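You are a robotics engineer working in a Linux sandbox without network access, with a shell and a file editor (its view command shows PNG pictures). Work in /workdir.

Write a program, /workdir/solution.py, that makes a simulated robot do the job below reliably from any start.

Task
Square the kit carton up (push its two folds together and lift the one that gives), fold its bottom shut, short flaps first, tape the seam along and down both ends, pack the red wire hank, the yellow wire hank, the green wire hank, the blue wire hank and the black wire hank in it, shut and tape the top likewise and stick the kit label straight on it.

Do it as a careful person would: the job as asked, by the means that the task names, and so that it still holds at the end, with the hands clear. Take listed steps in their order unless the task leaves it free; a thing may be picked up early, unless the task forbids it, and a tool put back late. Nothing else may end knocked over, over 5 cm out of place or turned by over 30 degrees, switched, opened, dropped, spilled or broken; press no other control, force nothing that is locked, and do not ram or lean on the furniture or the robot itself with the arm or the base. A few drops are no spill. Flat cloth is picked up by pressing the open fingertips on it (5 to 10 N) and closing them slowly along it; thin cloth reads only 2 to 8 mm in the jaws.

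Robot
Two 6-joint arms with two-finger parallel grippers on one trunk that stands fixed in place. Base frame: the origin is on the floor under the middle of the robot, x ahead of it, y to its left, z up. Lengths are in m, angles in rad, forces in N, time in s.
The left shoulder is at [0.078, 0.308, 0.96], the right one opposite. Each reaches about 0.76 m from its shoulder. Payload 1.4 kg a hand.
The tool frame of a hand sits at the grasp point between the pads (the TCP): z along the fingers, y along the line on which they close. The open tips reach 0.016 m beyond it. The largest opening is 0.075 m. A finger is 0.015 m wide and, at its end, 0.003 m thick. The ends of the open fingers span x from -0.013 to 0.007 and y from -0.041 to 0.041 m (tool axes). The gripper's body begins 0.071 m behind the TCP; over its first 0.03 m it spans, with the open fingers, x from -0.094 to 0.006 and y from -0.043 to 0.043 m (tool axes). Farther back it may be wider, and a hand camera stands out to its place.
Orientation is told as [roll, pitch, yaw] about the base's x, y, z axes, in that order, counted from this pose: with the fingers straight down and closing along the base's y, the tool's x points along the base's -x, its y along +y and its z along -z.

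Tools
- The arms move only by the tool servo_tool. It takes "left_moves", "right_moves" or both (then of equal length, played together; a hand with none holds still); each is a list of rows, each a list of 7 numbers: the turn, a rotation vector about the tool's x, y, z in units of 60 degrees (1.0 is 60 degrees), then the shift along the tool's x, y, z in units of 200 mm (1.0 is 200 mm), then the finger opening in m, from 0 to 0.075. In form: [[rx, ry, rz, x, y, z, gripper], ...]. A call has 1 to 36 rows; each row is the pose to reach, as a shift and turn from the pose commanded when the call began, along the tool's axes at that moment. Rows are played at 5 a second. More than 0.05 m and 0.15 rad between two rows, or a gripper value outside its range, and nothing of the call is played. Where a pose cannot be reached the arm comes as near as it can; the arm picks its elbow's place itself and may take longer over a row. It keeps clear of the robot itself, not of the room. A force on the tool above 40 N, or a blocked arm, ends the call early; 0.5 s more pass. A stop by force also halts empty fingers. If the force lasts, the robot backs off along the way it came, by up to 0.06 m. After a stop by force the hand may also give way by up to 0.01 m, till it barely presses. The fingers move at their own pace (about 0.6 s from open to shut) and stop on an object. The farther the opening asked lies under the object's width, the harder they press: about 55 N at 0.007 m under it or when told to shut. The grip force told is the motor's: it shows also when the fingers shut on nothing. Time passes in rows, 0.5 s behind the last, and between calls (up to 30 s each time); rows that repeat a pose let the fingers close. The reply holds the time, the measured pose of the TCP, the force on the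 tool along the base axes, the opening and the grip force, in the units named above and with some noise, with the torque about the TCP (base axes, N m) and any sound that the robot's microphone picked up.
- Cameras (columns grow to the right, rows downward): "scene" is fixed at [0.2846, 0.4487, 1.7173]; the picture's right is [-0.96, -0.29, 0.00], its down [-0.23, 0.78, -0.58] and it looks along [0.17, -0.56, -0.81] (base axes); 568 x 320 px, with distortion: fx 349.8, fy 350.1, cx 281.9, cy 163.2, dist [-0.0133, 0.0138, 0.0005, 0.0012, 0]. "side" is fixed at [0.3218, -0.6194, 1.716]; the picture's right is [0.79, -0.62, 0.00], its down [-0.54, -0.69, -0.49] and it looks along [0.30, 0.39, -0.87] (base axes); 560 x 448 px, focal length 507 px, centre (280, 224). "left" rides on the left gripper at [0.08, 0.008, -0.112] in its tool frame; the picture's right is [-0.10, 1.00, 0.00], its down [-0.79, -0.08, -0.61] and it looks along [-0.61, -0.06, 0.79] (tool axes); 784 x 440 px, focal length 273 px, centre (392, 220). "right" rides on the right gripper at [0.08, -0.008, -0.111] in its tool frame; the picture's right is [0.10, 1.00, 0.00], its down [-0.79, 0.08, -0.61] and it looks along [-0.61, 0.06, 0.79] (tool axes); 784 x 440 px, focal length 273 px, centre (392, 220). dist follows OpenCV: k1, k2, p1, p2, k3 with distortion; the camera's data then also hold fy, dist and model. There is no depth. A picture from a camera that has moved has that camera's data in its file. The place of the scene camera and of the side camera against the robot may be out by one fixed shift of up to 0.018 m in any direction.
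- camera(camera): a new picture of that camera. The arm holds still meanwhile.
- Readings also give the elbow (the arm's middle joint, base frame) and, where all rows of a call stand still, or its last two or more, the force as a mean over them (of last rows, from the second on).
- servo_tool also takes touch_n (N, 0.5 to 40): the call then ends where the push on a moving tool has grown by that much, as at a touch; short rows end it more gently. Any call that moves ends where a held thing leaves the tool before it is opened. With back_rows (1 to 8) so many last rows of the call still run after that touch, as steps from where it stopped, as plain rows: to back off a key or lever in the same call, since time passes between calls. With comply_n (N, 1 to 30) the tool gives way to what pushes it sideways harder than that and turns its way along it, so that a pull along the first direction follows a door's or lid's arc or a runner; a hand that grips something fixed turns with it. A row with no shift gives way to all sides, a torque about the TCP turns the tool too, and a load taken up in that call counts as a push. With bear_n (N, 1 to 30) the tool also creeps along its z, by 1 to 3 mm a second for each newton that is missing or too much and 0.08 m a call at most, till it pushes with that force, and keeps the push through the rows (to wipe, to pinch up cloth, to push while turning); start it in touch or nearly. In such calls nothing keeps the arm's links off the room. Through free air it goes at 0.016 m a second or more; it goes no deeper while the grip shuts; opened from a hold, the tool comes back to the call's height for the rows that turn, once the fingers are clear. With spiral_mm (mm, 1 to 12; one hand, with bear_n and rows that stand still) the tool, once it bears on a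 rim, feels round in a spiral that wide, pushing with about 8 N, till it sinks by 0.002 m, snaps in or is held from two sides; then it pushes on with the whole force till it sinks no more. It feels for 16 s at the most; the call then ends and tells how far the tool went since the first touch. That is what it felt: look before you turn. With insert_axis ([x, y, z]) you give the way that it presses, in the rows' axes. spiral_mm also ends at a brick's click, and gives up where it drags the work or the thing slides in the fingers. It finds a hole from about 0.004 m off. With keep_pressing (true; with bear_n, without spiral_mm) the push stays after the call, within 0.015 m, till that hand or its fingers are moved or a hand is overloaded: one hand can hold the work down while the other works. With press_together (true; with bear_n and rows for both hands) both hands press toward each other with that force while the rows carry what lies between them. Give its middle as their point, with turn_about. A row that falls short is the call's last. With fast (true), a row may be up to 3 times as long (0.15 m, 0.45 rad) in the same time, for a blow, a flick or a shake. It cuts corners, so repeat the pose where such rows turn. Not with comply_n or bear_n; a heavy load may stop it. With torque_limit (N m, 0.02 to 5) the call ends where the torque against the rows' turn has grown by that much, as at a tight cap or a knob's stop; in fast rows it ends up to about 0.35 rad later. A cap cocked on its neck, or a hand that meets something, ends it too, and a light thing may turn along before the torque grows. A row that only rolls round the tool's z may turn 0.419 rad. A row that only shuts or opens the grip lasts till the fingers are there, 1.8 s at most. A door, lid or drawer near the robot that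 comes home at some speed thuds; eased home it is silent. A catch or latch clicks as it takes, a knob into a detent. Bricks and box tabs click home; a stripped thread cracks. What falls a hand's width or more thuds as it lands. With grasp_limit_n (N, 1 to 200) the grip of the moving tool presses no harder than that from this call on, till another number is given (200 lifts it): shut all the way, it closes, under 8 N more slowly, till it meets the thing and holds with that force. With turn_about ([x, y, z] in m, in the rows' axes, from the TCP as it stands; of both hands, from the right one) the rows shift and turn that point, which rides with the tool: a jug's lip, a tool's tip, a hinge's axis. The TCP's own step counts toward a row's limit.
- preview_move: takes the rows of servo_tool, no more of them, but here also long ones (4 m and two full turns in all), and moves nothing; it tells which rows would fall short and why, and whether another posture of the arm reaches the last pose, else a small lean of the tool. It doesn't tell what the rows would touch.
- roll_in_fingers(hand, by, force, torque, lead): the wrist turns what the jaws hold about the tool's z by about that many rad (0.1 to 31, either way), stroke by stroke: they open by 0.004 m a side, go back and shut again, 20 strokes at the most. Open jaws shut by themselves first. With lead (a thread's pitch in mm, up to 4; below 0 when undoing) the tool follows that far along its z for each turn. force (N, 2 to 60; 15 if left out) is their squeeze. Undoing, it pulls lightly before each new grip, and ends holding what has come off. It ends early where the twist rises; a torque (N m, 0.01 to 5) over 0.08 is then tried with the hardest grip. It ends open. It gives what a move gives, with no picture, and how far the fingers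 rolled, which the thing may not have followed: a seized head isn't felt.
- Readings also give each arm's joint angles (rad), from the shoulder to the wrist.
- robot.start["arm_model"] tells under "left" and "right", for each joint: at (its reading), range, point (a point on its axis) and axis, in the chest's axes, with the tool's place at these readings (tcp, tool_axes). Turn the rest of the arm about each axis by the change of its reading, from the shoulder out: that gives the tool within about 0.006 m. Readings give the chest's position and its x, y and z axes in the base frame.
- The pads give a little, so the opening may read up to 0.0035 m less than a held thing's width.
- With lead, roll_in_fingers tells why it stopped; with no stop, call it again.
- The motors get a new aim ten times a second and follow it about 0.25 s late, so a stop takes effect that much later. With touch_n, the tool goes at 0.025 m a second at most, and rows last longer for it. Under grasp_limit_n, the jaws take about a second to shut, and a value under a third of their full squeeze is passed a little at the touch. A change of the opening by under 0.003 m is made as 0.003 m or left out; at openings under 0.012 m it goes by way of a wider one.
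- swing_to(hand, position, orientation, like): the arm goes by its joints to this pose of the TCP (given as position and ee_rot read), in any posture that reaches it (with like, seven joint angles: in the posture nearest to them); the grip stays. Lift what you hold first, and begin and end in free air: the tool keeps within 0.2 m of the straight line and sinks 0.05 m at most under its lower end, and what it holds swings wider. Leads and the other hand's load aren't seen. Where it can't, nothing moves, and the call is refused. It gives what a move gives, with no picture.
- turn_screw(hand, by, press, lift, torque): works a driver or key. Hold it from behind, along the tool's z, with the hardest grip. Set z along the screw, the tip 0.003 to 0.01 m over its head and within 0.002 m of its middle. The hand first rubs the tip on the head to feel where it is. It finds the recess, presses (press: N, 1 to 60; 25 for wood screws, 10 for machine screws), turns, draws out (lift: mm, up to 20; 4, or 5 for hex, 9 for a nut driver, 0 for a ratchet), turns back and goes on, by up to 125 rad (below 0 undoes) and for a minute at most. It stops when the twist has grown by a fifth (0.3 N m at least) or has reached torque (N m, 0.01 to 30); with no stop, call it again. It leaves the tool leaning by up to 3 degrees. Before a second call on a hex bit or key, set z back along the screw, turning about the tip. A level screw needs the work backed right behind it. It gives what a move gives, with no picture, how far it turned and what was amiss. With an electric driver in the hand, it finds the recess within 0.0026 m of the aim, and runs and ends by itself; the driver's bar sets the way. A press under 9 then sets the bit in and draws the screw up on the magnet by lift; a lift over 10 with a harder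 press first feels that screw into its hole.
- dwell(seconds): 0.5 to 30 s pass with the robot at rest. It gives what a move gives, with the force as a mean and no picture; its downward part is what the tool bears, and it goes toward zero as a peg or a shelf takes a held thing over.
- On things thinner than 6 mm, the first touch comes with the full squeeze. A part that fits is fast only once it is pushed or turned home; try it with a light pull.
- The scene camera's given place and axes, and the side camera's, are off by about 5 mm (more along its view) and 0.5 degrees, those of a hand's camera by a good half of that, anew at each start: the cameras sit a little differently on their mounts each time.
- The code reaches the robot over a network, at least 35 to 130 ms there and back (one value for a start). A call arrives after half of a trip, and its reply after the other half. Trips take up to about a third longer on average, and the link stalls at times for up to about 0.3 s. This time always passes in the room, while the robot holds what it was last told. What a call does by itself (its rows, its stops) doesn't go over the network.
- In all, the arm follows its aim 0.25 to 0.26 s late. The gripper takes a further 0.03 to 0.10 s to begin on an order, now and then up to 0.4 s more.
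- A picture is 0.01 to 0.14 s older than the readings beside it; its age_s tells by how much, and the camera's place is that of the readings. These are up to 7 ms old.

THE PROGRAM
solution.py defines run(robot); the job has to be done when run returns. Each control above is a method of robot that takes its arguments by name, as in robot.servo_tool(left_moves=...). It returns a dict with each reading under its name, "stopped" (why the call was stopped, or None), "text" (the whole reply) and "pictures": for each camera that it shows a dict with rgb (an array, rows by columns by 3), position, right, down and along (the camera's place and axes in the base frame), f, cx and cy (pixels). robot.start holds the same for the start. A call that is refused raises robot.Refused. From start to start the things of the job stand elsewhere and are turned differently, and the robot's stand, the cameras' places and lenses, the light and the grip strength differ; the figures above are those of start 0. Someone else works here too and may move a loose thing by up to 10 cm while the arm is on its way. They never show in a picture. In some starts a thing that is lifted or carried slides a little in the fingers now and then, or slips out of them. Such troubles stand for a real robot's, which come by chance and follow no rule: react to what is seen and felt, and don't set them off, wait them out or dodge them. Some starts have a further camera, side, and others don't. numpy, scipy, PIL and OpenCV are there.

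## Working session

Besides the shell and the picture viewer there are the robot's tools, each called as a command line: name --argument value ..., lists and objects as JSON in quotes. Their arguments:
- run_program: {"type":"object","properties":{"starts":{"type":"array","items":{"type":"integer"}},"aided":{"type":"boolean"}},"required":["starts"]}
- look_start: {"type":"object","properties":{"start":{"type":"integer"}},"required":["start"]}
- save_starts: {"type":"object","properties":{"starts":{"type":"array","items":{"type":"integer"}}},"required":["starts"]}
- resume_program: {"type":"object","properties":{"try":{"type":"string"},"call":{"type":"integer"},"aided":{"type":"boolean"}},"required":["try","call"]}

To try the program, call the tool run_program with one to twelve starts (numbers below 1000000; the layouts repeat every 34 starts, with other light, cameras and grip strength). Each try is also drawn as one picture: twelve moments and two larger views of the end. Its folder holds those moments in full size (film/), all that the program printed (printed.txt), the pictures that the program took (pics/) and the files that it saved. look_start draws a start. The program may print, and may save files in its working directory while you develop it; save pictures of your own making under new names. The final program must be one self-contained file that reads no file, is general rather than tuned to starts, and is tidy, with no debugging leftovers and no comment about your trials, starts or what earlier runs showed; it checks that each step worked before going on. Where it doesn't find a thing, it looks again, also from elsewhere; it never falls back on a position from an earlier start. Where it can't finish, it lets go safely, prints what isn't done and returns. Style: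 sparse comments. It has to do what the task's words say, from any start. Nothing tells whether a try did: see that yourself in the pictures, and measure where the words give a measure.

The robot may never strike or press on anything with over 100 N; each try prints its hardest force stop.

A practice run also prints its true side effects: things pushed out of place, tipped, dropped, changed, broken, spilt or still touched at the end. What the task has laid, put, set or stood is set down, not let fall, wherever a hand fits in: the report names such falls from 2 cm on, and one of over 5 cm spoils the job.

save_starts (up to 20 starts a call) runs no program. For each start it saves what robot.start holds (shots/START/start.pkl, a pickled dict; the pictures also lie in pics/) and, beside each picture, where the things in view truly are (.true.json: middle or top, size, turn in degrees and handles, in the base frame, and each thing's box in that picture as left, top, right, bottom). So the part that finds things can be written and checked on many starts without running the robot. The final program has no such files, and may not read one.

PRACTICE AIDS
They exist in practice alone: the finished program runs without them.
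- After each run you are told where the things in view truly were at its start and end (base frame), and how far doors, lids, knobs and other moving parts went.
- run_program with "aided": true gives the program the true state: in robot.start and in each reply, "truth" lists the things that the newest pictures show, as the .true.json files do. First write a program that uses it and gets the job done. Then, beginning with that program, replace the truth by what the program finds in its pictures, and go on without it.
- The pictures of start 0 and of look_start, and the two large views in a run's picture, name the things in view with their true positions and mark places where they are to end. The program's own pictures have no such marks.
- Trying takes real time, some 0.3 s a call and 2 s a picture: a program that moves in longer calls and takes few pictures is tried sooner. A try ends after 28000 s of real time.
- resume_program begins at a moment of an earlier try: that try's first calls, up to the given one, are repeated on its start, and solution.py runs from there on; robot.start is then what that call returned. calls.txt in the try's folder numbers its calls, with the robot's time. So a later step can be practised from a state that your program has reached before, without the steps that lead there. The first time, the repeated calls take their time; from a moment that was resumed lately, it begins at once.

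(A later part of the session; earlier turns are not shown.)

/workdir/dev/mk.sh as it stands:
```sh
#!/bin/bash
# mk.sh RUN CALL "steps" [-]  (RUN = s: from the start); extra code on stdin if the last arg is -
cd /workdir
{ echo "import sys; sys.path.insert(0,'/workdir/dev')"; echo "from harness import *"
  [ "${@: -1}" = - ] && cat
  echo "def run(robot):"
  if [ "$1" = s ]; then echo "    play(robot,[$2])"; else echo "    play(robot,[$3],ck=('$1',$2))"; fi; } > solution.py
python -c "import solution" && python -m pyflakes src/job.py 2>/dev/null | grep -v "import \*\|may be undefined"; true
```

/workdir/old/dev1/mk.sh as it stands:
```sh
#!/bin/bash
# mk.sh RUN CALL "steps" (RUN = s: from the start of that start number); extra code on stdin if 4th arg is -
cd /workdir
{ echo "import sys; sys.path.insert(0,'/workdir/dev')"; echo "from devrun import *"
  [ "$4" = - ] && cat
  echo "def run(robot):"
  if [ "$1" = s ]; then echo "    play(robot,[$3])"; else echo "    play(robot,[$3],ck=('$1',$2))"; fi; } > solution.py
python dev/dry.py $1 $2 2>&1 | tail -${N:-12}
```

```bash
cd /workdir; dev/mk.sh s "*ALL"; cat solution.py; cat dev/harness.py | head -120
```

```text
import sys; sys.path.insert(0,'/workdir/dev')
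from harness import *
def run(robot):
    play(robot,[*ALL])
"""Development only: logging, checkpoints."""
import sys; sys.path[:0]=['/workdir/src','/workdir/dev']
import pickle,time,os,glob,json,re,traceback
from job import *
del run
import see,motion,job as jobmod
np.set_printoptions(precision=3,suppress=True,linewidth=200)
STD={'stopped','text','time_s','chest position','chest axes','truth','pictures','taken'}
def short(n): return ''.join(w[0] for w in n.replace('kit carton ','').replace('back','Kack').split()).upper()
def truth_line(tr):
    out=[];ang=[]
    for t in tr or []:
        if t['name']=='kit carton': out.append(f"C{t['centre']} yaw{t.get('yaw')} tilt{t.get('tilt')}")
        elif 'now' in t: ang.append(f"{short(t['name'])}={t['now']:.0f}") if abs(t['now'])>=0.5 and short(t['name']) not in('KW',) else 0
    return ' '.join(out+sorted(ang))
def tidy(o): return re.sub(r'(?<=\S) +(?=[\d\]-])',' ',o).replace('[ ','[')
def where(up=0):
    fs=[f for f in traceback.extract_stack() if f.filename.endswith(('job.py','solution.py')) and not (up and f.name in('fly','over','confirm','roll','through','land','hold_down'))]
    return f'{fs[-1].name}:{fs[-1].lineno}' if fs else ''
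class LogRig(Rig):
    def __init__(s,robot):
        super().__init__(robot); s.n=0; s.was={}; s.truth=robot.start.get('truth'); s.f=open('replies.pkl','wb'); s.seen=list(s.truth or [])
    def call(s,name,**k):
        s.n+=1
        try: r=super().call(name,**k)
        except s.robot.Refused as e:
            print(f'#{s.n} {name} REFUSED',e); raise
        pickle.dump((s.n,name,k,{a:b for a,b in r.items() if a!='pictures'},{h.side:dict(vars(h)) for h in s.hands}),s.f); s.f.flush()
        if r.get('truth'):
            s.truth=r['truth']; s.seen=[t for t in s.seen if t['name'] not in [u['name'] for u in s.truth]]+s.truth
        if name=='camera':
            p=r['pictures'][k['camera']]
            cv2.imwrite(f"c{s.n:03d}_{k['camera']}.jpg",p['rgb'][:,:,::-1],[1,97])
            pickle.dump({a:b for a,b in p.items() if a!='rgb'},open(f"c{s.n:03d}_{k['camera']}.pkl",'wb'))
            o=f"#{s.n} cam {k['camera']}"
        else: o=f"#{s.n} t{r.get('time_s')} {where()} "+('' if name=='servo_tool' else name)
        for H in s.hands:
            h=H.side
            if (h+'_moves' in k or k.get('hand')==h or name=='dwell') and h+'_position' in r:
                o+=f" {h[0].upper()}{H.pos} F{H.force.round()} o{H.opening} e{((H.pos-H.p)*1000).round().astype(int)}{np.degrees(log_rot(H.rot@H.R.T)).round().astype(int)}"
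        ex={a:b for a,b in r.items() if a not in STD and not a.startswith(('left_','right_')) and 'joints allow' not in a and a!='stops so far'}
        if r.get('stopped'): o+=f" STOP {r['stopped']}"
        if ex: o+=f" {ex}"
        tl=truth_line(r.get('truth'))
        cur=dict(re.findall(r'([A-Z]+)=(-?\d+)',tl)); head=re.match(r'C\[.*?tilt\S+',tl); cur['C']=head[0] if head else s.was.get('C','')
        num=lambda t:vec(*map(float,re.findall(r'-?\d+\.?\d*',t)))
        new={k:v for k,v in cur.items() if v and (k not in s.was or np.abs((num(v)-num(s.was[k]))*((1e3,1e3,1e3,1,1) if k=='C' else 1)).max()>1.5)}
        if new: o+='  | '+' '.join(v if k=='C' else f'{k}={v}' for k,v in new.items()); s.was.update(new)
        print(tidy(o),flush=True); return r
def T(rig,name): return [t for t in rig.truth or [] if name in t['name']]
class Keep(pickle.Pickler):
    def persistent_id(s,o): return 'rig' if isinstance(o,Rig) else 'eyes' if isinstance(o,Eyes) else o.side if isinstance(o,Hand) else None
def save(job):
    rig=job.rig
    Keep(open(f'ck{rig.n}.pkl','wb')).dump((rig.n,rig.heard,[vars(h) for h in rig.hands],{k:v for k,v in vars(job.eyes).items() if k!='views'},vars(job))); print('CHECKPOINT',rig.n)
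def restore(job,ck):
    rig=job.rig
    class Take(pickle.Unpickler):
        def persistent_load(s,k): return {'rig':rig,'eyes':job.eyes,'left':rig.left,'right':rig.right}[k]
    rig.n,rig.heard,hands,eyes,own=Take(open(sorted(glob.glob(f'/workdir/runs/{ck[0]}*/ck{ck[1]}.pkl'))[0],'rb')).load()
    for h,d in zip(rig.hands,hands): vars(h).update(d)
    vars(job.eyes).update(eyes); vars(job).update(own)
    if 'back' in eyes and 'board' not in eyes: job.eyes.board=[block(vec(eyes['back']+.15,-.17,0),TABLE+.1,X,(.15,.25))]
def _print(*a,**k): builtins.print(*[round(float(x),3) if isinstance(x,float) else x for x in a],**k)
import builtins; see.print=jobmod.print=_print
def play(robot,steps,ck=None,make=LogRig):
    if make is LogRig: sys.stdout=open('log.txt','w',buffering=1)
    job=Job(make(robot))
    if robot.start.get('truth') and not hasattr(Job,'tape0'):
        Job.tape0=Job.tape_far_half
        def tape(s,*a): snap(s,'scene'); return s.tape0(*a)
        Job.tape_far_half=tape
    if ck: restore(job,ck)
    for st in steps:
        name,*args=st if isinstance(st,tuple) else (st,); print('==',getattr(name,'__name__',name),*args)
        try: (name(job,*args) if callable(name) else getattr(job,name)(*args))
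        except Exception as e:
            print(traceback.format_exc()[-900:]); print('FAILED',repr(e),file=sys.__stdout__); break
        save(job)
    return job
def report(job):
    E=job.eyes; th=job.rig.seen; o=''
    HK=[vec(*t['centre']) for t in th if 'hank' in t['name']]
    if HK: o+='hk '+' '.join(f"{c[:3]}{min(((p-h)[:2]*1000 for h in HK),key=norm).round().astype(int)}" for c,p in E.hanks.items())
    for t in th:
        a=rad(t.get('yaw',0)); u=az(a)
        if t['name']=='kit carton' and E.carton.rest=='lying': m,p=E.carton,vec(*t['centre'])+.0715*u
        elif 'gun' in t['name']: m,p=E.gun,vec(*t['centre'])+.0345*u+.008*cross(Z,u)
        elif t['name']=='kit label': m,p,a=E.label,vec(*t['centre']),a+np.pi/2
        else: continue
        o+=f" {type(m).__name__}{(((m.state[:3]-p)@turn(Z,a))[:2]*1000).round().astype(int)}{np.degrees(wrap(m.state[2]-a)):.1f}"
    print(tidy(o))
def snap(job,*cams):
    for c in cams or ('left','right','scene'): job.rig.call('camera',camera=c)
def watch(job,where_,*cams):
    """take pictures after every move made in the named functions"""
    rig=job.rig; old=rig.play
    def play_(plans,**k):
        ok=old(plans,**k)
        if where().split(':')[0] in where_: snap(job,*cams)
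        return ok
    rig.play=play_
def ends(job):
    """look at both end walls"""
    rig,L,R=job.rig,job.left,job.right; c,s,w=job.lid()
    rig.travel({R:[(c-.17*s-.04*w+.12*Z,facing(s,10),OPEN),(c-.17*s-.03*w-.01*Z,facing(s,10),OPEN)],
                L:[(L.p+.05*Z,None,None),(c+.15*s+.1*w+.05*Z,tool_axes(leaning(L.arm.outward(c+.15*s+.1*w),30),x=unit(w+.7*s)),OPEN)]})
    snap(job,'right','left')
    rig.travel({R:[(c-.17*s-.04*w+.12*Z,None,None)],L:[(L.p+.08*Z,None,None)]})
ALL=['survey',report,'plan','clear_hanks','square_up','stand_up','fold_short','fold_long','seal','tip_over','set_upright','pack','fold_short','fold_long','seal','stick_label','finish']
def rest(name,second=False):
    i=[k for k,n in enumerate(ALL) if n==name][-1 if second else 0]; return ALL[i:]
def one_pass(job):
    job.take_gun(); print('HEARD',job.tape_far_half(6)); job.tape_near_half(5); job.put_gun_back(); print('SHOWS',job.seam_taped(),job.ends_taped())
```

run_program --starts '[91,94,99,100,101,102,103,104,105,106,107,108]' --aided true

```text
start 91: the program ran to its end; ended at 896 s after 600 calls; force stops 0; side effects: none; picture: runs/103_start91/film.png
truly, at the start (base frame, m): kit carton middle [0.42, -0.23, 0.742], turned -88.0 degrees; wire hank middle [0.277, -0.055, 0.753], turned 171.0 degrees; kit carton inside top [0.38, -0.231, 0.813], turned -88.0 degrees; wire hank middle [0.603, -0.13, 0.753], turned -57.0 degrees; wire hank middle [0.347, 0.134, 0.753], turned -177.0 degrees; wire hank middle [0.356, -0.037, 0.753], turned -20.0 degrees; wire hank middle [0.471, 0.144, 0.753], turned -9.0 degrees; kit label middle [0.569, 0.071, 0.815], turned -96.0 degrees; kit carton left bottom flap middle [0.341, -0.203, 0.748], turned to 0.0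 degrees (shut 90.0, open 0.0); kit carton front bottom flap middle [0.338, -0.233, 0.742], turned to 0.0 degrees (shut 90.0, open 0.0); kit carton left wall middle [0.419, -0.2, 0.748], turned to 2.0 degrees (shut 90.0, open 0.0); kit carton back bottom flap middle [0.344, -0.373, 0.751], turned to 0.0 degrees (shut 90.0, open 0.0); tote middle [0.468, 0.597, 0.782], turned -90.0 degrees; kit carton left top flap middle [0.496, -0.197, 0.748], turned to 0.0 degrees (shut 90.0, open 0.0); kit carton front top flap middle [0.501, -0.226, 0.742], turned to 0.0 degrees (shut 90.0, open 0.0); kit carton back wall middle [0.425, -0.369, 0.751], turned to 178.0 degrees (shut 90.0, open 0.0)
truly, at the end (base frame, m): kit carton middle [0.473, -0.223, 0.787], turned 179.0 degrees; kit label middle [0.468, -0.191, 0.835], turned -92.0 degrees; kit carton right top flap middle [0.408, -0.15, 0.827], turned to 92.9 degrees (shut 90.0, open 0.0); kit carton front top flap middle [0.474, -0.187, 0.833], turned to 90.4 degrees (shut 90.0, open 0.0); kit carton right wall middle [0.372, -0.149, 0.787], turned to 89.4 degrees (shut 90.0, open 0.0); kit carton back top flap middle [0.474, -0.115, 0.833], turned to 90.4 degrees (shut 90.0, open 0.0); kit carton back wall middle [0.475, -0.079, 0.787], turned to 90.6 degrees (shut 90.0, open 0.0); tote middle [0.468, 0.597, 0.782], turned -90.0 degrees; red tape gun middle [0.464, -0.617, 0.769], turned -4.0 degrees; label feeder middle [0.607, 0.068, 0.777], turned -96.0 degrees
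truly, parts that move: kit carton left bottom flap turns from 90 (shut) to 0 (open) degrees: 0 at the start, 0 to 155.8 on the way, 89.7 at the end; kit carton front bottom flap turns from 90 (shut) to 0 (open) degrees: 0 at the start, -0.1 to 90.5 on the way, 90.2 at the end; kit carton left wall turns from 90 (shut) to 0 (open) degrees: 2 at the start, 2 to 101.1 on the way, 89.4 at the end; kit carton back bottom flap turns from 90 (shut) to 0 (open) degrees: 0 at the start, -19.3 to 90.5 on the way, 90 at the end; kit carton left top flap turns from 90 (shut) to 0 (open) degrees: 0 at the start, 0 to 151.8 on the way, 91.9 at the end; kit carton front top flap turns from 90 (shut) to 0 (open) degrees: 0 at the start, -3.5 to 90.6 on the way, 90.4 at the end; kit carton back wall turns from 90 (shut) to 0 (open) degrees: 178 at the start, 45 to 178 on the way, 90.6 at the end; kit carton back top flap turns from 90 (shut) to 0 (open) degrees: 0 at the start, -2.6 to 90.5 on the way, 90.4 at the end

start 94: the program ran to its end; ended at 790 s after 537 calls; force stops 0; side effects: none; picture: runs/103_start94/film.png
truly, at the start (base frame, m): kit carton middle [0.434, -0.233, 0.742], turned -80.0 degrees; wire hank middle [0.322, -0.048, 0.753], turned 76.0 degrees; kit carton inside top [0.395, -0.24, 0.813], turned -80.0 degrees; wire hank middle [0.399, 0.068, 0.753], turned 16.0 degrees; wire hank middle [0.277, 0.229, 0.753], turned 109.0 degrees; wire hank middle [0.429, -0.043, 0.753], turned 3.0 degrees; wire hank middle [0.287, 0.115, 0.753], turned 66.0 degrees; kit label middle [0.518, 0.059, 0.815], turned -100.0 degrees; kit carton left bottom flap middle [0.352, -0.217, 0.748], turned to 0.0 degrees (shut 90.0, open 0.0);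 kit carton front bottom flap middle [0.354, -0.247, 0.742], turned to 0.0 degrees (shut 90.0, open 0.0); kit carton left wall middle [0.428, -0.203, 0.748], turned to 2.0 degrees (shut 90.0, open 0.0); kit carton back bottom flap middle [0.379, -0.385, 0.751], turned to 0.0 degrees (shut 90.0, open 0.0); kit carton left top flap middle [0.504, -0.189, 0.748], turned to 0.0 degrees (shut 90.0, open 0.0); kit carton front top flap middle [0.513, -0.218, 0.742], turned to 0.0 degrees (shut 90.0, open 0.0); kit carton back wall middle [0.459, -0.37, 0.751], turned to 178.0 degrees (shut 90.0, open 0.0); kit carton right bottom flap middle [0.388, -0.414, 0.744], turned to -0.0 degrees (shut 90.0, open 0.0)
truly, at the end (base frame, m): kit carton middle [0.391, -0.06, 0.787], turned 13.0 degrees; kit label middle [0.413, -0.163, 0.835], turned -78.0 degrees; kit carton left top flap middle [0.34, -0.147, 0.829], turned to 90.2 degrees (shut 90.0, open 0.0); kit carton back top flap middle [0.409, -0.167, 0.833], turned to 90.2 degrees (shut 90.0, open 0.0); kit carton left wall middle [0.305, -0.153, 0.787], turned to 92.5 degrees (shut 90.0, open 0.0); kit carton back wall middle [0.417, -0.202, 0.787], turned to 87.5 degrees (shut 90.0, open 0.0); kit carton front top flap middle [0.399, -0.095, 0.833], turned to 90.1 degrees (shut 90.0, open 0.0); kit carton right top flap middle [0.468, -0.115, 0.827], turned to 93.1 degrees (shut 90.0, open 0.0); kit carton right wall middle [0.503, -0.109, 0.787], turned to 92.5 degrees (shut 90.0, open 0.0); tote middle [0.418, 0.597, 0.782], turned -90.0 degrees; label feeder middle [0.556, 0.052, 0.777], turned -100.0 degrees; carton leaflet middle [0.705, -0.277, 0.873], turned -81.0 degrees
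truly, parts that move: kit carton left bottom flap turns from 90 (shut) to 0 (open) degrees: 0 at the start, 0 to 158.1 on the way, 89.7 at the end; kit carton front bottom flap turns from 90 (shut) to 0 (open) degrees: 0 at the start, 0 to 90.5 on the way, 90 at the end; kit carton left wall turns from 90 (shut) to 0 (open) degrees: 2 at the start, 2 to 98.3 on the way, 92.5 at the end; kit carton back bottom flap turns from 90 (shut) to 0 (open) degrees: 0 at the start, -23.6 to 90.5 on the way, 90 at the end; kit carton left top flap turns from 90 (shut) to 0 (open) degrees: 0 at the start, 0 to 152.2 on the way, 90.2 at the end; kit carton front top flap turns from 90 (shut) to 0 (open) degrees: 0 at the start, -1.6 to 90.4 on the way, 90.1 at the end; kit carton back wall turns from 90 (shut) to 0 (open) degrees: 178 at the start, 45 to 178 on the way, 87.5 at the end; kit carton right bottom flap turns from 90 (shut) to 0 (open) degrees: -0 at the start, -0 to 155.6 on the way, 89.8 at the end

start 99: the program ran to its end; ended at 791 s after 521 calls; force stops 0; side effects: none; picture: runs/103_start99/film.png
truly, at the start (base frame, m): kit carton middle [0.489, -0.113, 0.742], turned -115.0 degrees; wire hank middle [0.304, -0.03, 0.753], turned 96.0 degrees; kit carton inside top [0.453, -0.096, 0.813], turned -115.0 degrees; wire hank middle [0.327, 0.143, 0.753], turned -138.0 degrees; wire hank middle [0.357, 0.327, 0.753], turned 82.0 degrees; wire hank middle [0.443, 0.117, 0.753], turned -5.0 degrees; wire hank middle [0.492, 0.266, 0.753], turned 84.0 degrees; kit label middle [0.536, 0.094, 0.815], turned -94.0 degrees; kit carton front bottom flap middle [0.416, -0.078, 0.742], turned to 0.0 degrees (shut 90.0, open 0.0);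 kit carton back bottom flap middle [0.356, -0.205, 0.751], turned to 0.0 degrees (shut 90.0, open 0.0); kit carton left bottom flap middle [0.432, -0.053, 0.748], turned to 0.0 degrees (shut 90.0, open 0.0); tote middle [0.418, 0.697, 0.782], turned -90.0 degrees; kit carton back wall middle [0.43, -0.239, 0.751], turned to 178.0 degrees (shut 90.0, open 0.0); kit carton left wall middle [0.502, -0.085, 0.748], turned to 2.0 degrees (shut 90.0, open 0.0); kit carton left top flap middle [0.572, -0.118, 0.748], turned to 0.0 degrees (shut 90.0, open 0.0); kit carton front top flap middle [0.563, -0.147, 0.742], turned to 0.0 degrees (shut 90.0, open 0.0)
truly, at the end (base frame, m): kit carton middle [0.432, -0.037, 0.787], turned 13.0 degrees; kit label middle [0.451, -0.144, 0.835], turned -77.0 degrees; kit carton left top flap middle [0.383, -0.121, 0.829], turned to 90.7 degrees (shut 90.0, open 0.0); kit carton left wall middle [0.348, -0.129, 0.787], turned to 90.0 degrees (shut 90.0, open 0.0); kit carton back top flap middle [0.455, -0.142, 0.833], turned to 90.3 degrees (shut 90.0, open 0.0); kit carton back wall middle [0.463, -0.177, 0.787], turned to 90.0 degrees (shut 90.0, open 0.0); kit carton front top flap middle [0.44, -0.071, 0.833], turned to 90.2 degrees (shut 90.0, open 0.0); kit carton right top flap middle [0.512, -0.092, 0.827], turned to 93.0 degrees (shut 90.0, open 0.0); red tape gun middle [0.459, -0.52, 0.769], turned 27.0 degrees; kit carton right wall middle [0.547, -0.084, 0.787], turned to 90.0 degrees (shut 90.0, open 0.0); label feeder middle [0.574, 0.092, 0.777], turned -94.0 degrees
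truly, parts that move: kit carton front bottom flap turns from 90 (shut) to 0 (open) degrees: 0 at the start, -2.1 to 90.6 on the way, 90 at the end; kit carton back bottom flap turns from 90 (shut) to 0 (open) degrees: 0 at the start, -22.8 to 90.7 on the way, 90 at the end; kit carton left bottom flap turns from 90 (shut) to 0 (open) degrees: 0 at the start, 0 to 159.5 on the way, 89.7 at the end; kit carton back wall turns from 90 (shut) to 0 (open) degrees: 178 at the start, 45 to 178 on the way, 90 at the end; kit carton left wall turns from 90 (shut) to 0 (open) degrees: 2 at the start, 2 to 99.4 on the way, 90 at the end; kit carton left top flap turns from 90 (shut) to 0 (open) degrees: 0 at the start, 0 to 153 on the way, 90.7 at the end; kit carton front top flap turns from 90 (shut) to 0 (open) degrees: 0 at the start, -1.5 to 90.5 on the way, 90.2 at the end; kit carton back top flap turns from 90 (shut) to 0 (open) degrees: 0 at the start, -2.3 to 90.6 on the way, 90.3 at the end

start 100: the program ran to its end; ended at 442 s after 423 calls; force stops 2, the hardest at 43 N; side effects: none; picture: runs/103_start100/film.png
truly, at the start (base frame, m): kit carton middle [0.408, -0.311, 0.742], turned -88.0 degrees; wire hank middle [0.41, -0.151, 0.753], turned -46.0 degrees; kit carton inside top [0.369, -0.312, 0.813], turned -88.0 degrees; wire hank middle [0.303, 0.204, 0.753], turned 100.0 degrees; wire hank middle [0.423, -0.019, 0.753], turned -132.0 degrees; wire hank middle [0.438, 0.121, 0.753], turned 69.0 degrees; wire hank middle [0.306, -0.08, 0.753], turned 99.0 degrees; kit label middle [0.581, -0.04, 0.815], turned -118.0 degrees; kit carton left bottom flap middle [0.33, -0.284, 0.748], turned to 0.0 degrees (shut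 90.0, open 0.0); kit carton front bottom flap middle [0.327, -0.314, 0.742], turned to 0.0 degrees (shut 90.0, open 0.0); kit carton left wall middle [0.407, -0.281, 0.748], turned to 2.0 degrees (shut 90.0, open 0.0); kit carton left top flap middle [0.485, -0.278, 0.748], turned to 0.0 degrees (shut 90.0, open 0.0); kit carton front top flap middle [0.49, -0.308, 0.742], turned to 0.0 degrees (shut 90.0, open 0.0); kit carton back bottom flap middle [0.332, -0.454, 0.751], turned to 0.0 degrees (shut 90.0, open 0.0); kit carton back wall middle [0.414, -0.451, 0.751], turned to 178.0 degrees (shut 90.0, open 0.0); tote middle [0.468, 0.597, 0.782], turned -90.0 degrees
truly, at the end (base frame, m): kit carton middle [0.425, -0.166, 0.742], turned -102.0 degrees; wire hank middle [0.488, 0.052, 0.753], turned -26.0 degrees; kit carton inside top [0.387, -0.158, 0.813], turned -102.0 degrees; wire hank middle [0.303, 0.204, 0.753], turned 100.0 degrees; wire hank middle [0.353, 0.067, 0.753], turned -86.0 degrees; wire hank middle [0.438, 0.121, 0.753], turned 69.0 degrees; wire hank middle [0.292, 0.122, 0.753], turned 105.0 degrees; kit label middle [0.582, -0.038, 0.815], turned -119.0 degrees; kit carton back bottom flap middle [0.317, -0.286, 0.751], turned to 0.0 degrees (shut 90.0, open 0.0); kit carton left bottom flap middle [0.356, -0.12, 0.748], turned to 0.4 degrees (shut 90.0, open 0.0); kit carton right bottom flap middle [0.315, -0.316, 0.744], turned to 0.1 degrees (shut 90.0, open 0.0); kit carton front bottom flap middle [0.346, -0.149, 0.742], turned to -0.0 degrees (shut 90.0, open 0.0); kit carton back wall middle [0.397, -0.303, 0.751], turned to 178.0 degrees (shut 90.0, open 0.0); kit carton right wall middle [0.391, -0.332, 0.744], turned to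 2.0 degrees (shut 90.0, open 0.0); kit carton left wall middle [0.432, -0.136, 0.748], turned to 2.0 degrees (shut 90.0, open 0.0); kit carton back top flap middle [0.477, -0.319, 0.751], turned to 0.0 degrees (shut 90.0, open 0.0)
truly, parts that move: kit carton left bottom flap turns from 90 (shut) to 0 (open) degrees: 0 at the start, 0 to 0.4 on the way, 0.4 at the end; kit carton front bottom flap turns from 90 (shut) to 0 (open) degrees: 0 at the start, 0 to 0.1 on the way, -0 at the end; kit carton left wall turns from 90 (shut) to 0 (open) degrees: 2 at the start, 2 to 2 on the way, 2 at the end; kit carton left top flap turns from 90 (shut) to 0 (open) degrees: 0 at the start, 0 to 0 on the way, 0 at the end; kit carton front top flap turns from 90 (shut) to 0 (open) degrees: 0 at the start, 0 to 0.1 on the way, 0.1 at the end; kit carton back bottom flap turns from 90 (shut) to 0 (open) degrees: 0 at the start, 0 to 0 on the way, 0 at the end; kit carton back wall turns from 90 (shut) to 0 (open) degrees: 178 at the start, 178 to 178 on the way, 178 at the end; kit carton back top flap turns from 90 (shut) to 0 (open) degrees: 0 at the start, 0 to 0 on the way, 0 at the end
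FAILED Failed('the carton does not open')

start 101: the program ran to its end; ended at 781 s after 496 calls; force stops 0; side effects: none; picture: runs/103_start101/film.png
truly, at the start (base frame, m): kit carton middle [0.342, -0.102, 0.742], turned -79.0 degrees; wire hank middle [0.307, 0.076, 0.753], turned -59.0 degrees; kit carton inside top [0.303, -0.11, 0.813], turned -79.0 degrees; wire hank middle [0.314, 0.349, 0.753], turned 154.0 degrees; wire hank middle [0.3, 0.186, 0.753], turned 95.0 degrees; wire hank middle [0.529, 0.04, 0.753], turned -3.0 degrees; wire hank middle [0.397, 0.238, 0.753], turned -99.0 degrees; kit label middle [0.484, 0.203, 0.815], turned -114.0 degrees; kit carton left bottom flap middle [0.26, -0.087, 0.748], turned to 0.0 degrees (shut 90.0, open 0.0); kit carton left wall middle [0.336, -0.073, 0.748], turned to 2.0 degrees (shut 90.0, open 0.0); kit carton front bottom flap middle [0.262, -0.118, 0.742], turned to 0.0 degrees (shut 90.0, open 0.0); kit carton left top flap middle [0.412, -0.058, 0.748], turned to 0.0 degrees (shut 90.0, open 0.0); kit carton front top flap middle [0.422, -0.087, 0.742], turned to 0.0 degrees (shut 90.0, open 0.0); kit carton back bottom flap middle [0.288, -0.255, 0.751], turned to 0.0 degrees (shut 90.0, open 0.0); kit carton back wall middle [0.368, -0.24, 0.751], turned to 178.0 degrees (shut 90.0, open 0.0); label feeder middle [0.518, 0.188, 0.777], turned -114.0 degrees
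truly, at the end (base frame, m): kit carton middle [0.437, -0.057, 0.787], turned 9.0 degrees; kit label middle [0.45, -0.159, 0.835], turned -79.0 degrees; kit carton left top flap middle [0.381, -0.14, 0.829], turned to 89.9 degrees (shut 90.0, open 0.0); kit carton back top flap middle [0.449, -0.164, 0.833], turned to 90.2 degrees (shut 90.0, open 0.0); kit carton left wall middle [0.346, -0.144, 0.787], turned to 92.2 degrees (shut 90.0, open 0.0); kit carton back wall middle [0.455, -0.199, 0.787], turned to 87.8 degrees (shut 90.0, open 0.0); kit carton front top flap middle [0.443, -0.092, 0.833], turned to 90.2 degrees (shut 90.0, open 0.0); kit carton right top flap middle [0.512, -0.116, 0.827], turned to 94.1 degrees (shut 90.0, open 0.0); label feeder middle [0.518, 0.188, 0.777], turned -114.0 degrees; kit carton right wall middle [0.547, -0.112, 0.787], turned to 92.2 degrees (shut 90.0, open 0.0); red tape gun middle [0.511, -0.554, 0.769], turned 0.0 degrees
truly, parts that move: kit carton left bottom flap turns from 90 (shut) to 0 (open) degrees: 0 at the start, 0 to 155.6 on the way, 89.9 at the end; kit carton left wall turns from 90 (shut) to 0 (open) degrees: 2 at the start, 2 to 101 on the way, 92.2 at the end; kit carton front bottom flap turns from 90 (shut) to 0 (open) degrees: 0 at the start, -0.2 to 90.5 on the way, 90 at the end; kit carton left top flap turns from 90 (shut) to 0 (open) degrees: 0 at the start, 0 to 150.8 on the way, 89.9 at the end; kit carton front top flap turns from 90 (shut) to 0 (open) degrees: 0 at the start, -1.2 to 90.5 on the way, 90.2 at the end; kit carton back bottom flap turns from 90 (shut) to 0 (open) degrees: 0 at the start, -20.2 to 90.6 on the way, 90 at the end; kit carton back wall turns from 90 (shut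) to 0 (open) degrees: 178 at the start, 45 to 178 on the way, 87.8 at the end; kit carton back top flap turns from 90 (shut) to 0 (open) degrees: 0 at the start, -2.8 to 90.4 on the way, 90.2 at the end

start 102: the program ran to its end; ended at 863 s after 595 calls; force stops 0; side effects: none; picture: runs/103_start102/film.png
truly, at the start (base frame, m): kit carton middle [0.487, -0.304, 0.742], turned -66.0 degrees; wire hank middle [0.512, 0.037, 0.753], turned -13.0 degrees; kit carton inside top [0.451, -0.32, 0.813], turned -66.0 degrees; wire hank middle [0.521, 0.194, 0.753], turned -65.0 degrees; wire hank middle [0.437, 0.031, 0.753], turned -93.0 degrees; wire hank middle [0.429, -0.08, 0.753], turned 142.0 degrees; wire hank middle [0.656, 0.089, 0.753], turned 46.0 degrees; kit label middle [0.631, -0.057, 0.815], turned -72.0 degrees; kit carton left bottom flap middle [0.404, -0.309, 0.748], turned to 0.0 degrees (shut 90.0, open 0.0); kit carton front bottom flap middle [0.413, -0.338, 0.742], turned to 0.0 degrees (shut 90.0, open 0.0); kit carton left wall middle [0.474, -0.277, 0.748], turned to 2.0 degrees (shut 90.0, open 0.0); kit carton left top flap middle [0.545, -0.245, 0.748], turned to 0.0 degrees (shut 90.0, open 0.0); kit carton front top flap middle [0.561, -0.271, 0.742], turned to 0.0 degrees (shut 90.0, open 0.0); kit carton back bottom flap middle [0.47, -0.465, 0.751], turned to 0.0 degrees (shut 90.0, open 0.0); tote middle [0.568, 0.547, 0.782], turned -90.0 degrees; kit carton back wall middle [0.544, -0.432, 0.751], turned to 178.0 degrees (shut 90.0, open 0.0)
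truly, at the end (base frame, m): kit carton middle [0.442, -0.103, 0.787], turned 1.0 degrees; kit label middle [0.437, -0.217, 0.836], turned -93.0 degrees; kit carton left top flap middle [0.373, -0.177, 0.828], turned to 91.8 degrees (shut 90.0, open 0.0); kit carton back top flap middle [0.437, -0.21, 0.834], turned to 90.2 degrees (shut 90.0, open 0.0); kit carton left wall middle [0.338, -0.176, 0.788], turned to 92.5 degrees (shut 90.0, open 0.0); kit carton back wall middle [0.437, -0.246, 0.788], turned to 87.5 degrees (shut 90.0, open 0.0); kit carton front top flap middle [0.442, -0.138, 0.834], turned to 89.2 degrees (shut 90.0, open 0.0); kit carton back bottom flap middle [0.437, -0.211, 0.742], turned to 89.6 degrees (shut 90.0, open 0.0); tote middle [0.568, 0.547, 0.782], turned -90.0 degrees
truly, parts that move: kit carton left bottom flap turns from 90 (shut) to 0 (open) degrees: 0 at the start, 0 to 157.3 on the way, 89.7 at the end; kit carton front bottom flap turns from 90 (shut) to 0 (open) degrees: 0 at the start, -2.4 to 90.5 on the way, 89.6 at the end; kit carton left wall turns from 90 (shut) to 0 (open) degrees: 2 at the start, 2 to 97.7 on the way, 92.5 at the end; kit carton left top flap turns from 90 (shut) to 0 (open) degrees: 0 at the start, 0 to 155.2 on the way, 91.8 at the end; kit carton front top flap turns from 90 (shut) to 0 (open) degrees: 0 at the start, -0.7 to 90.4 on the way, 89.2 at the end; kit carton back bottom flap turns from 90 (shut) to 0 (open) degrees: 0 at the start, -22.2 to 90.6 on the way, 89.6 at the end; kit carton back wall turns from 90 (shut) to 0 (open) degrees: 178 at the start, 45 to 178 on the way, 87.5 at the end; kit carton back top flap turns from 90 (shut) to 0 (open) degrees: 0 at the start,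 -2.8 to 90.4 on the way, 90.2 at the end

start 103: the program ran to its end; ended at 730 s after 495 calls; force stops 0; side effects: none; picture: runs/103_start103/film.png
truly, at the start (base frame, m): wire hank middle [0.359, 0.211, 0.753], turned -12.0 degrees; kit carton inside top [0.506, -0.068, 0.813], turned -173.0 degrees; wire hank middle [0.456, 0.174, 0.753], turned 29.0 degrees; wire hank middle [0.366, 0.363, 0.753], turned 41.0 degrees; wire hank middle [0.465, 0.083, 0.753], turned -2.0 degrees; wire hank middle [0.455, 0.261, 0.753], turned 154.0 degrees; kit label middle [0.561, 0.173, 0.815], turned -90.0 degrees; kit carton right bottom flap middle [0.332, -0.052, 0.744], turned to -0.0 degrees (shut 90.0, open 0.0); kit carton back bottom flap middle [0.362, -0.044, 0.751], turned to 0.0 degrees (shut 90.0, open 0.0); kit carton right wall middle [0.342, -0.128, 0.744], turned to 2.0 degrees (shut 90.0, open 0.0); kit carton back wall middle [0.372, -0.125, 0.751], turned to 178.0 degrees (shut 90.0, open 0.0); kit carton right top flap middle [0.352, -0.205, 0.744], turned to -0.0 degrees (shut 90.0, open 0.0); kit carton back top flap middle [0.382, -0.205, 0.751], turned to 0.0 degrees (shut 90.0, open 0.0); kit carton front bottom flap middle [0.501, -0.026, 0.742], turned to 0.0 degrees (shut 90.0, open 0.0); kit carton left bottom flap middle [0.531, -0.026, 0.748], turned to 0.0 degrees (shut 90.0, open 0.0); kit carton left wall middle [0.541, -0.103, 0.748], turned to 2.0 degrees (shut 90.0, open 0.0)
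truly, at the end (base frame, m): kit carton middle [0.441, -0.074, 0.787], turned 7.0 degrees; kit label middle [0.447, -0.177, 0.835], turned -83.0 degrees; kit carton left top flap middle [0.381, -0.154, 0.829], turned to 89.9 degrees (shut 90.0, open 0.0); kit carton back top flap middle [0.449, -0.181, 0.833], turned to 90.3 degrees (shut 90.0, open 0.0); kit carton left wall middle [0.346, -0.157, 0.787], turned to 91.5 degrees (shut 90.0, open 0.0); kit carton back wall middle [0.453, -0.217, 0.787], turned to 88.5 degrees (shut 90.0, open 0.0); kit carton front top flap middle [0.445, -0.109, 0.833], turned to 90.1 degrees (shut 90.0, open 0.0); kit carton right top flap middle [0.513, -0.137, 0.827], turned to 93.6 degrees (shut 90.0, open 0.0); red tape gun middle [0.47, -0.478, 0.769], turned 10.0 degrees; kit carton right wall middle [0.548, -0.134, 0.787], turned to 91.5 degrees (shut 90.0, open 0.0); label feeder middle [0.599, 0.173, 0.777], turned -90.0 degrees
truly, parts that move: kit carton right bottom flap turns from 90 (shut) to 0 (open) degrees: -0 at the start, -0 to 153 on the way, 89.8 at the end; kit carton back bottom flap turns from 90 (shut) to 0 (open) degrees: 0 at the start, -23.8 to 90.6 on the way, 90 at the end; kit carton right wall turns from 90 (shut) to 0 (open) degrees: 2 at the start, 2 to 135 on the way, 91.5 at the end; kit carton back wall turns from 90 (shut) to 0 (open) degrees: 178 at the start, 45 to 178 on the way, 88.5 at the end; kit carton right top flap turns from 90 (shut) to 0 (open) degrees: -0 at the start, -15.2 to 158.1 on the way, 93.6 at the end; kit carton back top flap turns from 90 (shut) to 0 (open) degrees: 0 at the start, -1.1 to 90.4 on the way, 90.3 at the end; kit carton front bottom flap turns from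 90 (shut) to 0 (open) degrees: 0 at the start, -1.5 to 90.4 on the way, 90 at the end; kit carton left bottom flap turns from 90 (shut) to 0 (open) degrees: 0 at the start, 0 to 157.2 on the way, 89.9 at the end

start 104: the program ran to its end; ended at 740 s after 499 calls; force stops 0; side effects: none; picture: runs/103_start104/film.png
truly, at the start (base frame, m): kit carton middle [0.487, -0.207, 0.742], turned -104.0 degrees; wire hank middle [0.39, 0.002, 0.753], turned -91.0 degrees; kit carton inside top [0.448, -0.198, 0.813], turned -104.0 degrees; wire hank middle [0.41, 0.098, 0.753], turned -86.0 degrees; wire hank middle [0.482, 0.223, 0.753], turned 19.0 degrees; wire hank middle [0.514, 0.056, 0.753], turned 88.0 degrees; wire hank middle [0.358, 0.187, 0.753], turned -45.0 degrees; kit label middle [0.622, 0.119, 0.815], turned -83.0 degrees; kit carton left bottom flap middle [0.419, -0.159, 0.748], turned to 0.0 degrees (shut 90.0, open 0.0); kit carton front bottom flap middle [0.408, -0.187, 0.742], turned to 0.0 degrees (shut 90.0, open 0.0); kit carton back bottom flap middle [0.374, -0.323, 0.751], turned to 0.0 degrees (shut 90.0, open 0.0); kit carton left wall middle [0.494, -0.178, 0.748], turned to 2.0 degrees (shut 90.0, open 0.0); kit carton right bottom flap middle [0.37, -0.353, 0.744], turned to -0.0 degrees (shut 90.0, open 0.0); kit carton back wall middle [0.453, -0.343, 0.751], turned to 178.0 degrees (shut 90.0, open 0.0); tote middle [0.518, 0.647, 0.782], turned -90.0 degrees; kit carton right wall middle [0.445, -0.372, 0.744], turned to 2.0 degrees (shut 90.0, open 0.0)
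truly, at the end (base frame, m): kit carton middle [0.437, -0.071, 0.787], turned 9.0 degrees; kit label middle [0.452, -0.176, 0.835], turned -80.0 degrees; kit carton left top flap middle [0.382, -0.153, 0.828], turned to 92.4 degrees (shut 90.0, open 0.0); kit carton back top flap middle [0.453, -0.178, 0.833], turned to 90.5 degrees (shut 90.0, open 0.0); kit carton left wall middle [0.347, -0.158, 0.787], turned to 90.0 degrees (shut 90.0, open 0.0); kit carton back wall middle [0.459, -0.213, 0.787], turned to 90.0 degrees (shut 90.0, open 0.0); kit carton front top flap middle [0.442, -0.107, 0.833], turned to 90.5 degrees (shut 90.0, open 0.0); kit carton right top flap middle [0.513, -0.132, 0.827], turned to 93.7 degrees (shut 90.0, open 0.0); kit carton right wall middle [0.548, -0.127, 0.787], turned to 90.0 degrees (shut 90.0, open 0.0); red tape gun middle [0.562, -0.503, 0.769], turned -11.0 degrees
truly, parts that move: kit carton left bottom flap turns from 90 (shut) to 0 (open) degrees: 0 at the start, 0 to 158.8 on the way, 90 at the end; kit carton front bottom flap turns from 90 (shut) to 0 (open) degrees: 0 at the start, 0 to 90.6 on the way, 90 at the end; kit carton back bottom flap turns from 90 (shut) to 0 (open) degrees: 0 at the start, -20.7 to 90.6 on the way, 90.1 at the end; kit carton left wall turns from 90 (shut) to 0 (open) degrees: 2 at the start, 2 to 94.9 on the way, 90 at the end; kit carton right bottom flap turns from 90 (shut) to 0 (open) degrees: -0 at the start, -0 to 156.7 on the way, 89.9 at the end; kit carton back wall turns from 90 (shut) to 0 (open) degrees: 178 at the start, 45 to 178 on the way, 90 at the end; kit carton right wall turns from 90 (shut) to 0 (open) degrees: 2 at the start, 2 to 135 on the way, 90 at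 the end; kit carton left top flap turns from 90 (shut) to 0 (open) degrees: 0 at the start, 0 to 155.2 on the way, 92.4 at the end

start 105: the program ran to its end; ended at 817 s after 540 calls; force stops 1, the hardest at 774 N; side effects: kit carton on the floor; hank red on the floor; hank yellow on the floor; hank green on the floor; hank blue on the floor; hank black on the floor; picture: runs/103_start105/film.png
truly, at the start (base frame, m): kit carton middle [0.485, -0.277, 0.742], turned -57.0 degrees; wire hank middle [0.402, -0.073, 0.753], turned -22.0 degrees; kit carton inside top [0.452, -0.298, 0.813], turned -57.0 degrees; wire hank middle [0.43, 0.107, 0.753], turned -36.0 degrees; wire hank middle [0.642, 0.151, 0.753], turned 54.0 degrees; wire hank middle [0.525, 0.229, 0.753], turned 86.0 degrees; wire hank middle [0.505, 0.007, 0.753], turned 0.0 degrees; kit label middle [0.631, -0.012, 0.815], turned -65.0 degrees; kit carton left bottom flap middle [0.404, -0.294, 0.748], turned to 0.0 degrees (shut 90.0, open 0.0); kit carton front bottom flap middle [0.417, -0.321, 0.742], turned to 0.0 degrees (shut 90.0, open 0.0); kit carton left wall middle [0.469, -0.252, 0.748], turned to 2.0 degrees (shut 90.0, open 0.0); kit carton left top flap middle [0.533, -0.209, 0.748], turned to 0.0 degrees (shut 90.0, open 0.0); kit carton front top flap middle [0.553, -0.232, 0.742], turned to 0.0 degrees (shut 90.0, open 0.0); kit carton back bottom flap middle [0.494, -0.438, 0.751], turned to 0.0 degrees (shut 90.0, open 0.0); kit carton back wall middle [0.562, -0.394, 0.751], turned to 178.0 degrees (shut 90.0, open 0.0); label feeder middle [0.666, 0.003, 0.777], turned -65.0 degrees
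truly, at the end (base frame, m): kit carton middle [0.01, 0.748, 0.59], turned -7.0 degrees; wire hank middle [0.202, 0.861, 0.466], turned 50.0 degrees; kit label middle [0.387, -0.261, 0.962], turned -128.0 degrees; label feeder middle [0.666, 0.003, 0.777], turned -65.0 degrees
truly, parts that move: kit carton left bottom flap turns from 90 (shut) to 0 (open) degrees: 0 at the start, 0 to 155 on the way, 89.7 at the end; kit carton front bottom flap turns from 90 (shut) to 0 (open) degrees: 0 at the start, -1.5 to 90.5 on the way, 90 at the end; kit carton left wall turns from 90 (shut) to 0 (open) degrees: 2 at the start, 2 to 101.1 on the way, 92.4 at the end; kit carton left top flap turns from 90 (shut) to 0 (open) degrees: 0 at the start, 0 to 154.4 on the way, 91.9 at the end; kit carton front top flap turns from 90 (shut) to 0 (open) degrees: 0 at the start, -2.8 to 90.4 on the way, 89.9 at the end; kit carton back bottom flap turns from 90 (shut) to 0 (open) degrees: 0 at the start, -23.1 to 90.5 on the way, 90 at the end; kit carton back wall turns from 90 (shut) to 0 (open) degrees: 178 at the start, 45 to 178 on the way, 87.6 at the end; kit carton back top flap turns from 90 (shut) to 0 (open) degrees: 0 at the start, -3.8 to 90.4 on the way, 90.2 at the end
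FAILED Failed('the right hand cannot reach [ 0.065 -0.452  1.184] [-2.65 -0.12  2.09  2.85 -0.7   1.91]')

start 106: the program ran to its end; ended at 802 s after 536 calls; force stops 0; side effects: none; picture: runs/103_start106/film.png
truly, at the start (base frame, m): kit carton middle [0.462, -0.29, 0.742], turned -45.0 degrees; wire hank middle [0.407, -0.079, 0.753], turned 27.0 degrees; kit carton inside top [0.434, -0.318, 0.813], turned -45.0 degrees; wire hank middle [0.444, 0.227, 0.753], turned -97.0 degrees; wire hank middle [0.391, 0.09, 0.753], turned -174.0 degrees; wire hank middle [0.501, -0.073, 0.753], turned 118.0 degrees; wire hank middle [0.58, 0.136, 0.753], turned -47.0 degrees; kit label middle [0.623, -0.007, 0.815], turned -92.0 degrees; kit carton left wall middle [0.441, -0.269, 0.748], turned to 2.0 degrees (shut 90.0, open 0.0); kit carton left bottom flap middle [0.386, -0.324, 0.748], turned to 0.0 degrees (shut 90.0, open 0.0); kit carton left top flap middle [0.496, -0.214, 0.748], turned to 0.0 degrees (shut 90.0, open 0.0); kit carton front bottom flap middle [0.405, -0.348, 0.742], turned to 0.0 degrees (shut 90.0, open 0.0); kit carton front top flap middle [0.52, -0.233, 0.742], turned to 0.0 degrees (shut 90.0, open 0.0); tote middle [0.518, 0.597, 0.782], turned -90.0 degrees; kit carton back wall middle [0.561, -0.389, 0.751], turned to 178.0 degrees (shut 90.0, open 0.0); kit carton back bottom flap middle [0.504, -0.447, 0.751], turned to 0.0 degrees (shut 90.0, open 0.0)
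truly, at the end (base frame, m): kit carton middle [0.469, -0.084, 0.787], turned 2.0 degrees; kit label middle [0.474, -0.195, 0.835], turned -88.0 degrees; kit carton left top flap middle [0.407, -0.158, 0.829], turned to 90.4 degrees (shut 90.0, open 0.0); kit carton left wall middle [0.371, -0.16, 0.787], turned to 89.0 degrees (shut 90.0, open 0.0); kit carton back top flap middle [0.476, -0.192, 0.833], turned to 90.3 degrees (shut 90.0, open 0.0); kit carton back wall middle [0.477, -0.227, 0.787], turned to 91.0 degrees (shut 90.0, open 0.0); kit carton front top flap middle [0.47, -0.12, 0.833], turned to 90.3 degrees (shut 90.0, open 0.0); kit carton right top flap middle [0.539, -0.153, 0.827], turned to 93.0 degrees (shut 90.0, open 0.0); kit carton right wall middle [0.575, -0.151, 0.787], turned to 89.0 degrees (shut 90.0, open 0.0); tote middle [0.518, 0.597, 0.782], turned -90.0 degrees
truly, parts that move: kit carton left wall turns from 90 (shut) to 0 (open) degrees: 2 at the start, 2 to 99.3 on the way, 89 at the end; kit carton left bottom flap turns from 90 (shut) to 0 (open) degrees: 0 at the start, 0 to 158 on the way, 89.7 at the end; kit carton left top flap turns from 90 (shut) to 0 (open) degrees: 0 at the start, 0 to 152.9 on the way, 90.4 at the end; kit carton front bottom flap turns from 90 (shut) to 0 (open) degrees: 0 at the start, 0 to 90.5 on the way, 90 at the end; kit carton front top flap turns from 90 (shut) to 0 (open) degrees: 0 at the start, -1.5 to 90.5 on the way, 90.3 at the end; kit carton back wall turns from 90 (shut) to 0 (open) degrees: 178 at the start, 45 to 178 on the way, 91 at the end; kit carton back bottom flap turns from 90 (shut) to 0 (open) degrees: 0 at the start, -21.7 to 90.5 on the way, 90 at the end; kit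 carton back top flap turns from 90 (shut) to 0 (open) degrees: 0 at the start, -1.9 to 90.5 on the way, 90.3 at the end

start 107: the program ran to its end; ended at 819 s after 558 calls; force stops 0; side effects: none; picture: runs/103_start107/film.png
truly, at the start (base frame, m): kit carton middle [0.473, -0.216, 0.742], turned 4.0 degrees; wire hank middle [0.325, -0.068, 0.753], turned 101.0 degrees; kit carton inside top [0.476, -0.256, 0.813], turned 4.0 degrees; wire hank middle [0.473, 0.167, 0.753], turned -79.0 degrees; wire hank middle [0.382, 0.076, 0.753], turned -159.0 degrees; wire hank middle [0.496, -0.003, 0.753], turned -133.0 degrees; wire hank middle [0.333, 0.187, 0.753], turned 129.0 degrees; kit label middle [0.587, 0.063, 0.815], turned -98.0 degrees; kit carton left wall middle [0.443, -0.218, 0.748], turned to 2.0 degrees (shut 90.0, open 0.0); kit carton left top flap middle [0.438, -0.141, 0.748], turned to 0.0 degrees (shut 90.0, open 0.0); kit carton front top flap middle [0.468, -0.135, 0.742], turned to 0.0 degrees (shut 90.0, open 0.0); kit carton left bottom flap middle [0.448, -0.296, 0.748], turned to 0.0 degrees (shut 90.0, open 0.0); kit carton front bottom flap middle [0.478, -0.298, 0.742], turned to 0.0 degrees (shut 90.0, open 0.0); kit carton back wall middle [0.613, -0.208, 0.751], turned to 178.0 degrees (shut 90.0, open 0.0); tote middle [0.468, 0.647, 0.782], turned -90.0 degrees; kit carton back top flap middle [0.608, -0.126, 0.751], turned to 0.0 degrees (shut 90.0, open 0.0)
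truly, at the end (base frame, m): kit carton middle [0.427, -0.07, 0.787], turned 9.0 degrees; kit label middle [0.439, -0.17, 0.835], turned -81.0 degrees; kit carton left top flap middle [0.37, -0.154, 0.829], turned to 89.9 degrees (shut 90.0, open 0.0); kit carton back top flap middle [0.438, -0.178, 0.833], turned to 90.3 degrees (shut 90.0, open 0.0); kit carton left wall middle [0.335, -0.158, 0.787], turned to 92.5 degrees (shut 90.0, open 0.0); kit carton back wall middle [0.444, -0.213, 0.787], turned to 87.5 degrees (shut 90.0, open 0.0); kit carton front top flap middle [0.433, -0.105, 0.833], turned to 90.2 degrees (shut 90.0, open 0.0); kit carton right top flap middle [0.5, -0.129, 0.829], turned to 89.9 degrees (shut 90.0, open 0.0); red tape gun middle [0.463, -0.514, 0.769], turned 25.0 degrees; kit carton right wall middle [0.536, -0.125, 0.787], turned to 92.5 degrees (shut 90.0, open 0.0)
truly, parts that move: kit carton left wall turns from 90 (shut) to 0 (open) degrees: 2 at the start, 2 to 100.8 on the way, 92.5 at the end; kit carton left top flap turns from 90 (shut) to 0 (open) degrees: 0 at the start, 0 to 148.4 on the way, 89.9 at the end; kit carton front top flap turns from 90 (shut) to 0 (open) degrees: 0 at the start, -1.5 to 90.4 on the way, 90.2 at the end; kit carton left bottom flap turns from 90 (shut) to 0 (open) degrees: 0 at the start, 0 to 154.7 on the way, 89.7 at the end; kit carton front bottom flap turns from 90 (shut) to 0 (open) degrees: 0 at the start, -1.5 to 90.4 on the way, 90 at the end; kit carton back wall turns from 90 (shut) to 0 (open) degrees: 178 at the start, 45 to 178 on the way, 87.5 at the end; kit carton back top flap turns from 90 (shut) to 0 (open) degrees: 0 at the start, -5.2 to 90.4 on the way, 90.3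 at the end; kit carton right top flap turns from 90 (shut) to 0 (open) degrees: -0 at the start, -13.7 to 146.7 on the way, 89.9 at the end

start 108: the program ran to its end; ended at 784 s after 519 calls; force stops 0; side effects: none; picture: runs/103_start108/film.png
truly, at the start (base frame, m): kit carton middle [0.512, -0.183, 0.742], turned -99.0 degrees; wire hank middle [0.515, 0.116, 0.753], turned -81.0 degrees; kit carton inside top [0.473, -0.177, 0.813], turned -99.0 degrees; wire hank middle [0.416, 0.112, 0.753], turned -105.0 degrees; wire hank middle [0.377, 0.285, 0.753], turned 23.0 degrees; wire hank middle [0.512, 0.019, 0.753], turned -29.0 degrees; wire hank middle [0.349, -0.069, 0.753], turned 39.0 degrees; kit label middle [0.627, 0.03, 0.815], turned -65.0 degrees; kit carton front bottom flap middle [0.432, -0.171, 0.742], turned to 0.0 degrees (shut 90.0, open 0.0); kit carton left bottom flap middle [0.44, -0.142, 0.748], turned to 0.0 degrees (shut 90.0, open 0.0); kit carton back bottom flap middle [0.41, -0.309, 0.751], turned to 0.0 degrees (shut 90.0, open 0.0); kit carton right bottom flap middle [0.41, -0.339, 0.744], turned to -0.0 degrees (shut 90.0, open 0.0); kit carton left wall middle [0.517, -0.153, 0.748], turned to 2.0 degrees (shut 90.0, open 0.0); kit carton back wall middle [0.491, -0.321, 0.751], turned to 178.0 degrees (shut 90.0, open 0.0); kit carton right wall middle [0.486, -0.351, 0.744], turned to 2.0 degrees (shut 90.0, open 0.0); kit carton left top flap middle [0.593, -0.165, 0.748], turned to 0.0 degrees (shut 90.0, open 0.0)
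truly, at the end (base frame, m): kit carton middle [0.427, -0.079, 0.787], turned 4.0 degrees; kit label middle [0.432, -0.185, 0.835], turned -86.0 degrees; kit carton left top flap middle [0.366, -0.155, 0.827], turned to 93.2 degrees (shut 90.0, open 0.0); kit carton back top flap middle [0.435, -0.186, 0.833], turned to 90.5 degrees (shut 90.0, open 0.0); kit carton left wall middle [0.331, -0.158, 0.787], turned to 89.6 degrees (shut 90.0, open 0.0); kit carton back wall middle [0.438, -0.222, 0.787], turned to 90.4 degrees (shut 90.0, open 0.0); kit carton front top flap middle [0.429, -0.114, 0.833], turned to 90.5 degrees (shut 90.0, open 0.0); kit carton right top flap middle [0.498, -0.146, 0.827], turned to 93.8 degrees (shut 90.0, open 0.0); kit carton right wall middle [0.534, -0.143, 0.787], turned to 89.6 degrees (shut 90.0, open 0.0)
truly, parts that move: kit carton front bottom flap turns from 90 (shut) to 0 (open) degrees: 0 at the start, -0.1 to 90.6 on the way, 90 at the end; kit carton left bottom flap turns from 90 (shut) to 0 (open) degrees: 0 at the start, 0 to 156.2 on the way, 89.7 at the end; kit carton back bottom flap turns from 90 (shut) to 0 (open) degrees: 0 at the start, -22.2 to 90.6 on the way, 90.1 at the end; kit carton right bottom flap turns from 90 (shut) to 0 (open) degrees: -0 at the start, -0 to 157.2 on the way, 89.9 at the end; kit carton left wall turns from 90 (shut) to 0 (open) degrees: 2 at the start, 2 to 98.1 on the way, 89.6 at the end; kit carton back wall turns from 90 (shut) to 0 (open) degrees: 178 at the start, 45 to 178 on the way, 90.4 at the end; kit carton right wall turns from 90 (shut) to 0 (open) degrees: 2 at the start, 2 to 135 on the way, 89.6 at the end; kit carton left top flap turns from 90 (shut)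 to 0 (open) degrees: 0 at the start, 0 to 153.2 on the way, 93.2 at the end
```

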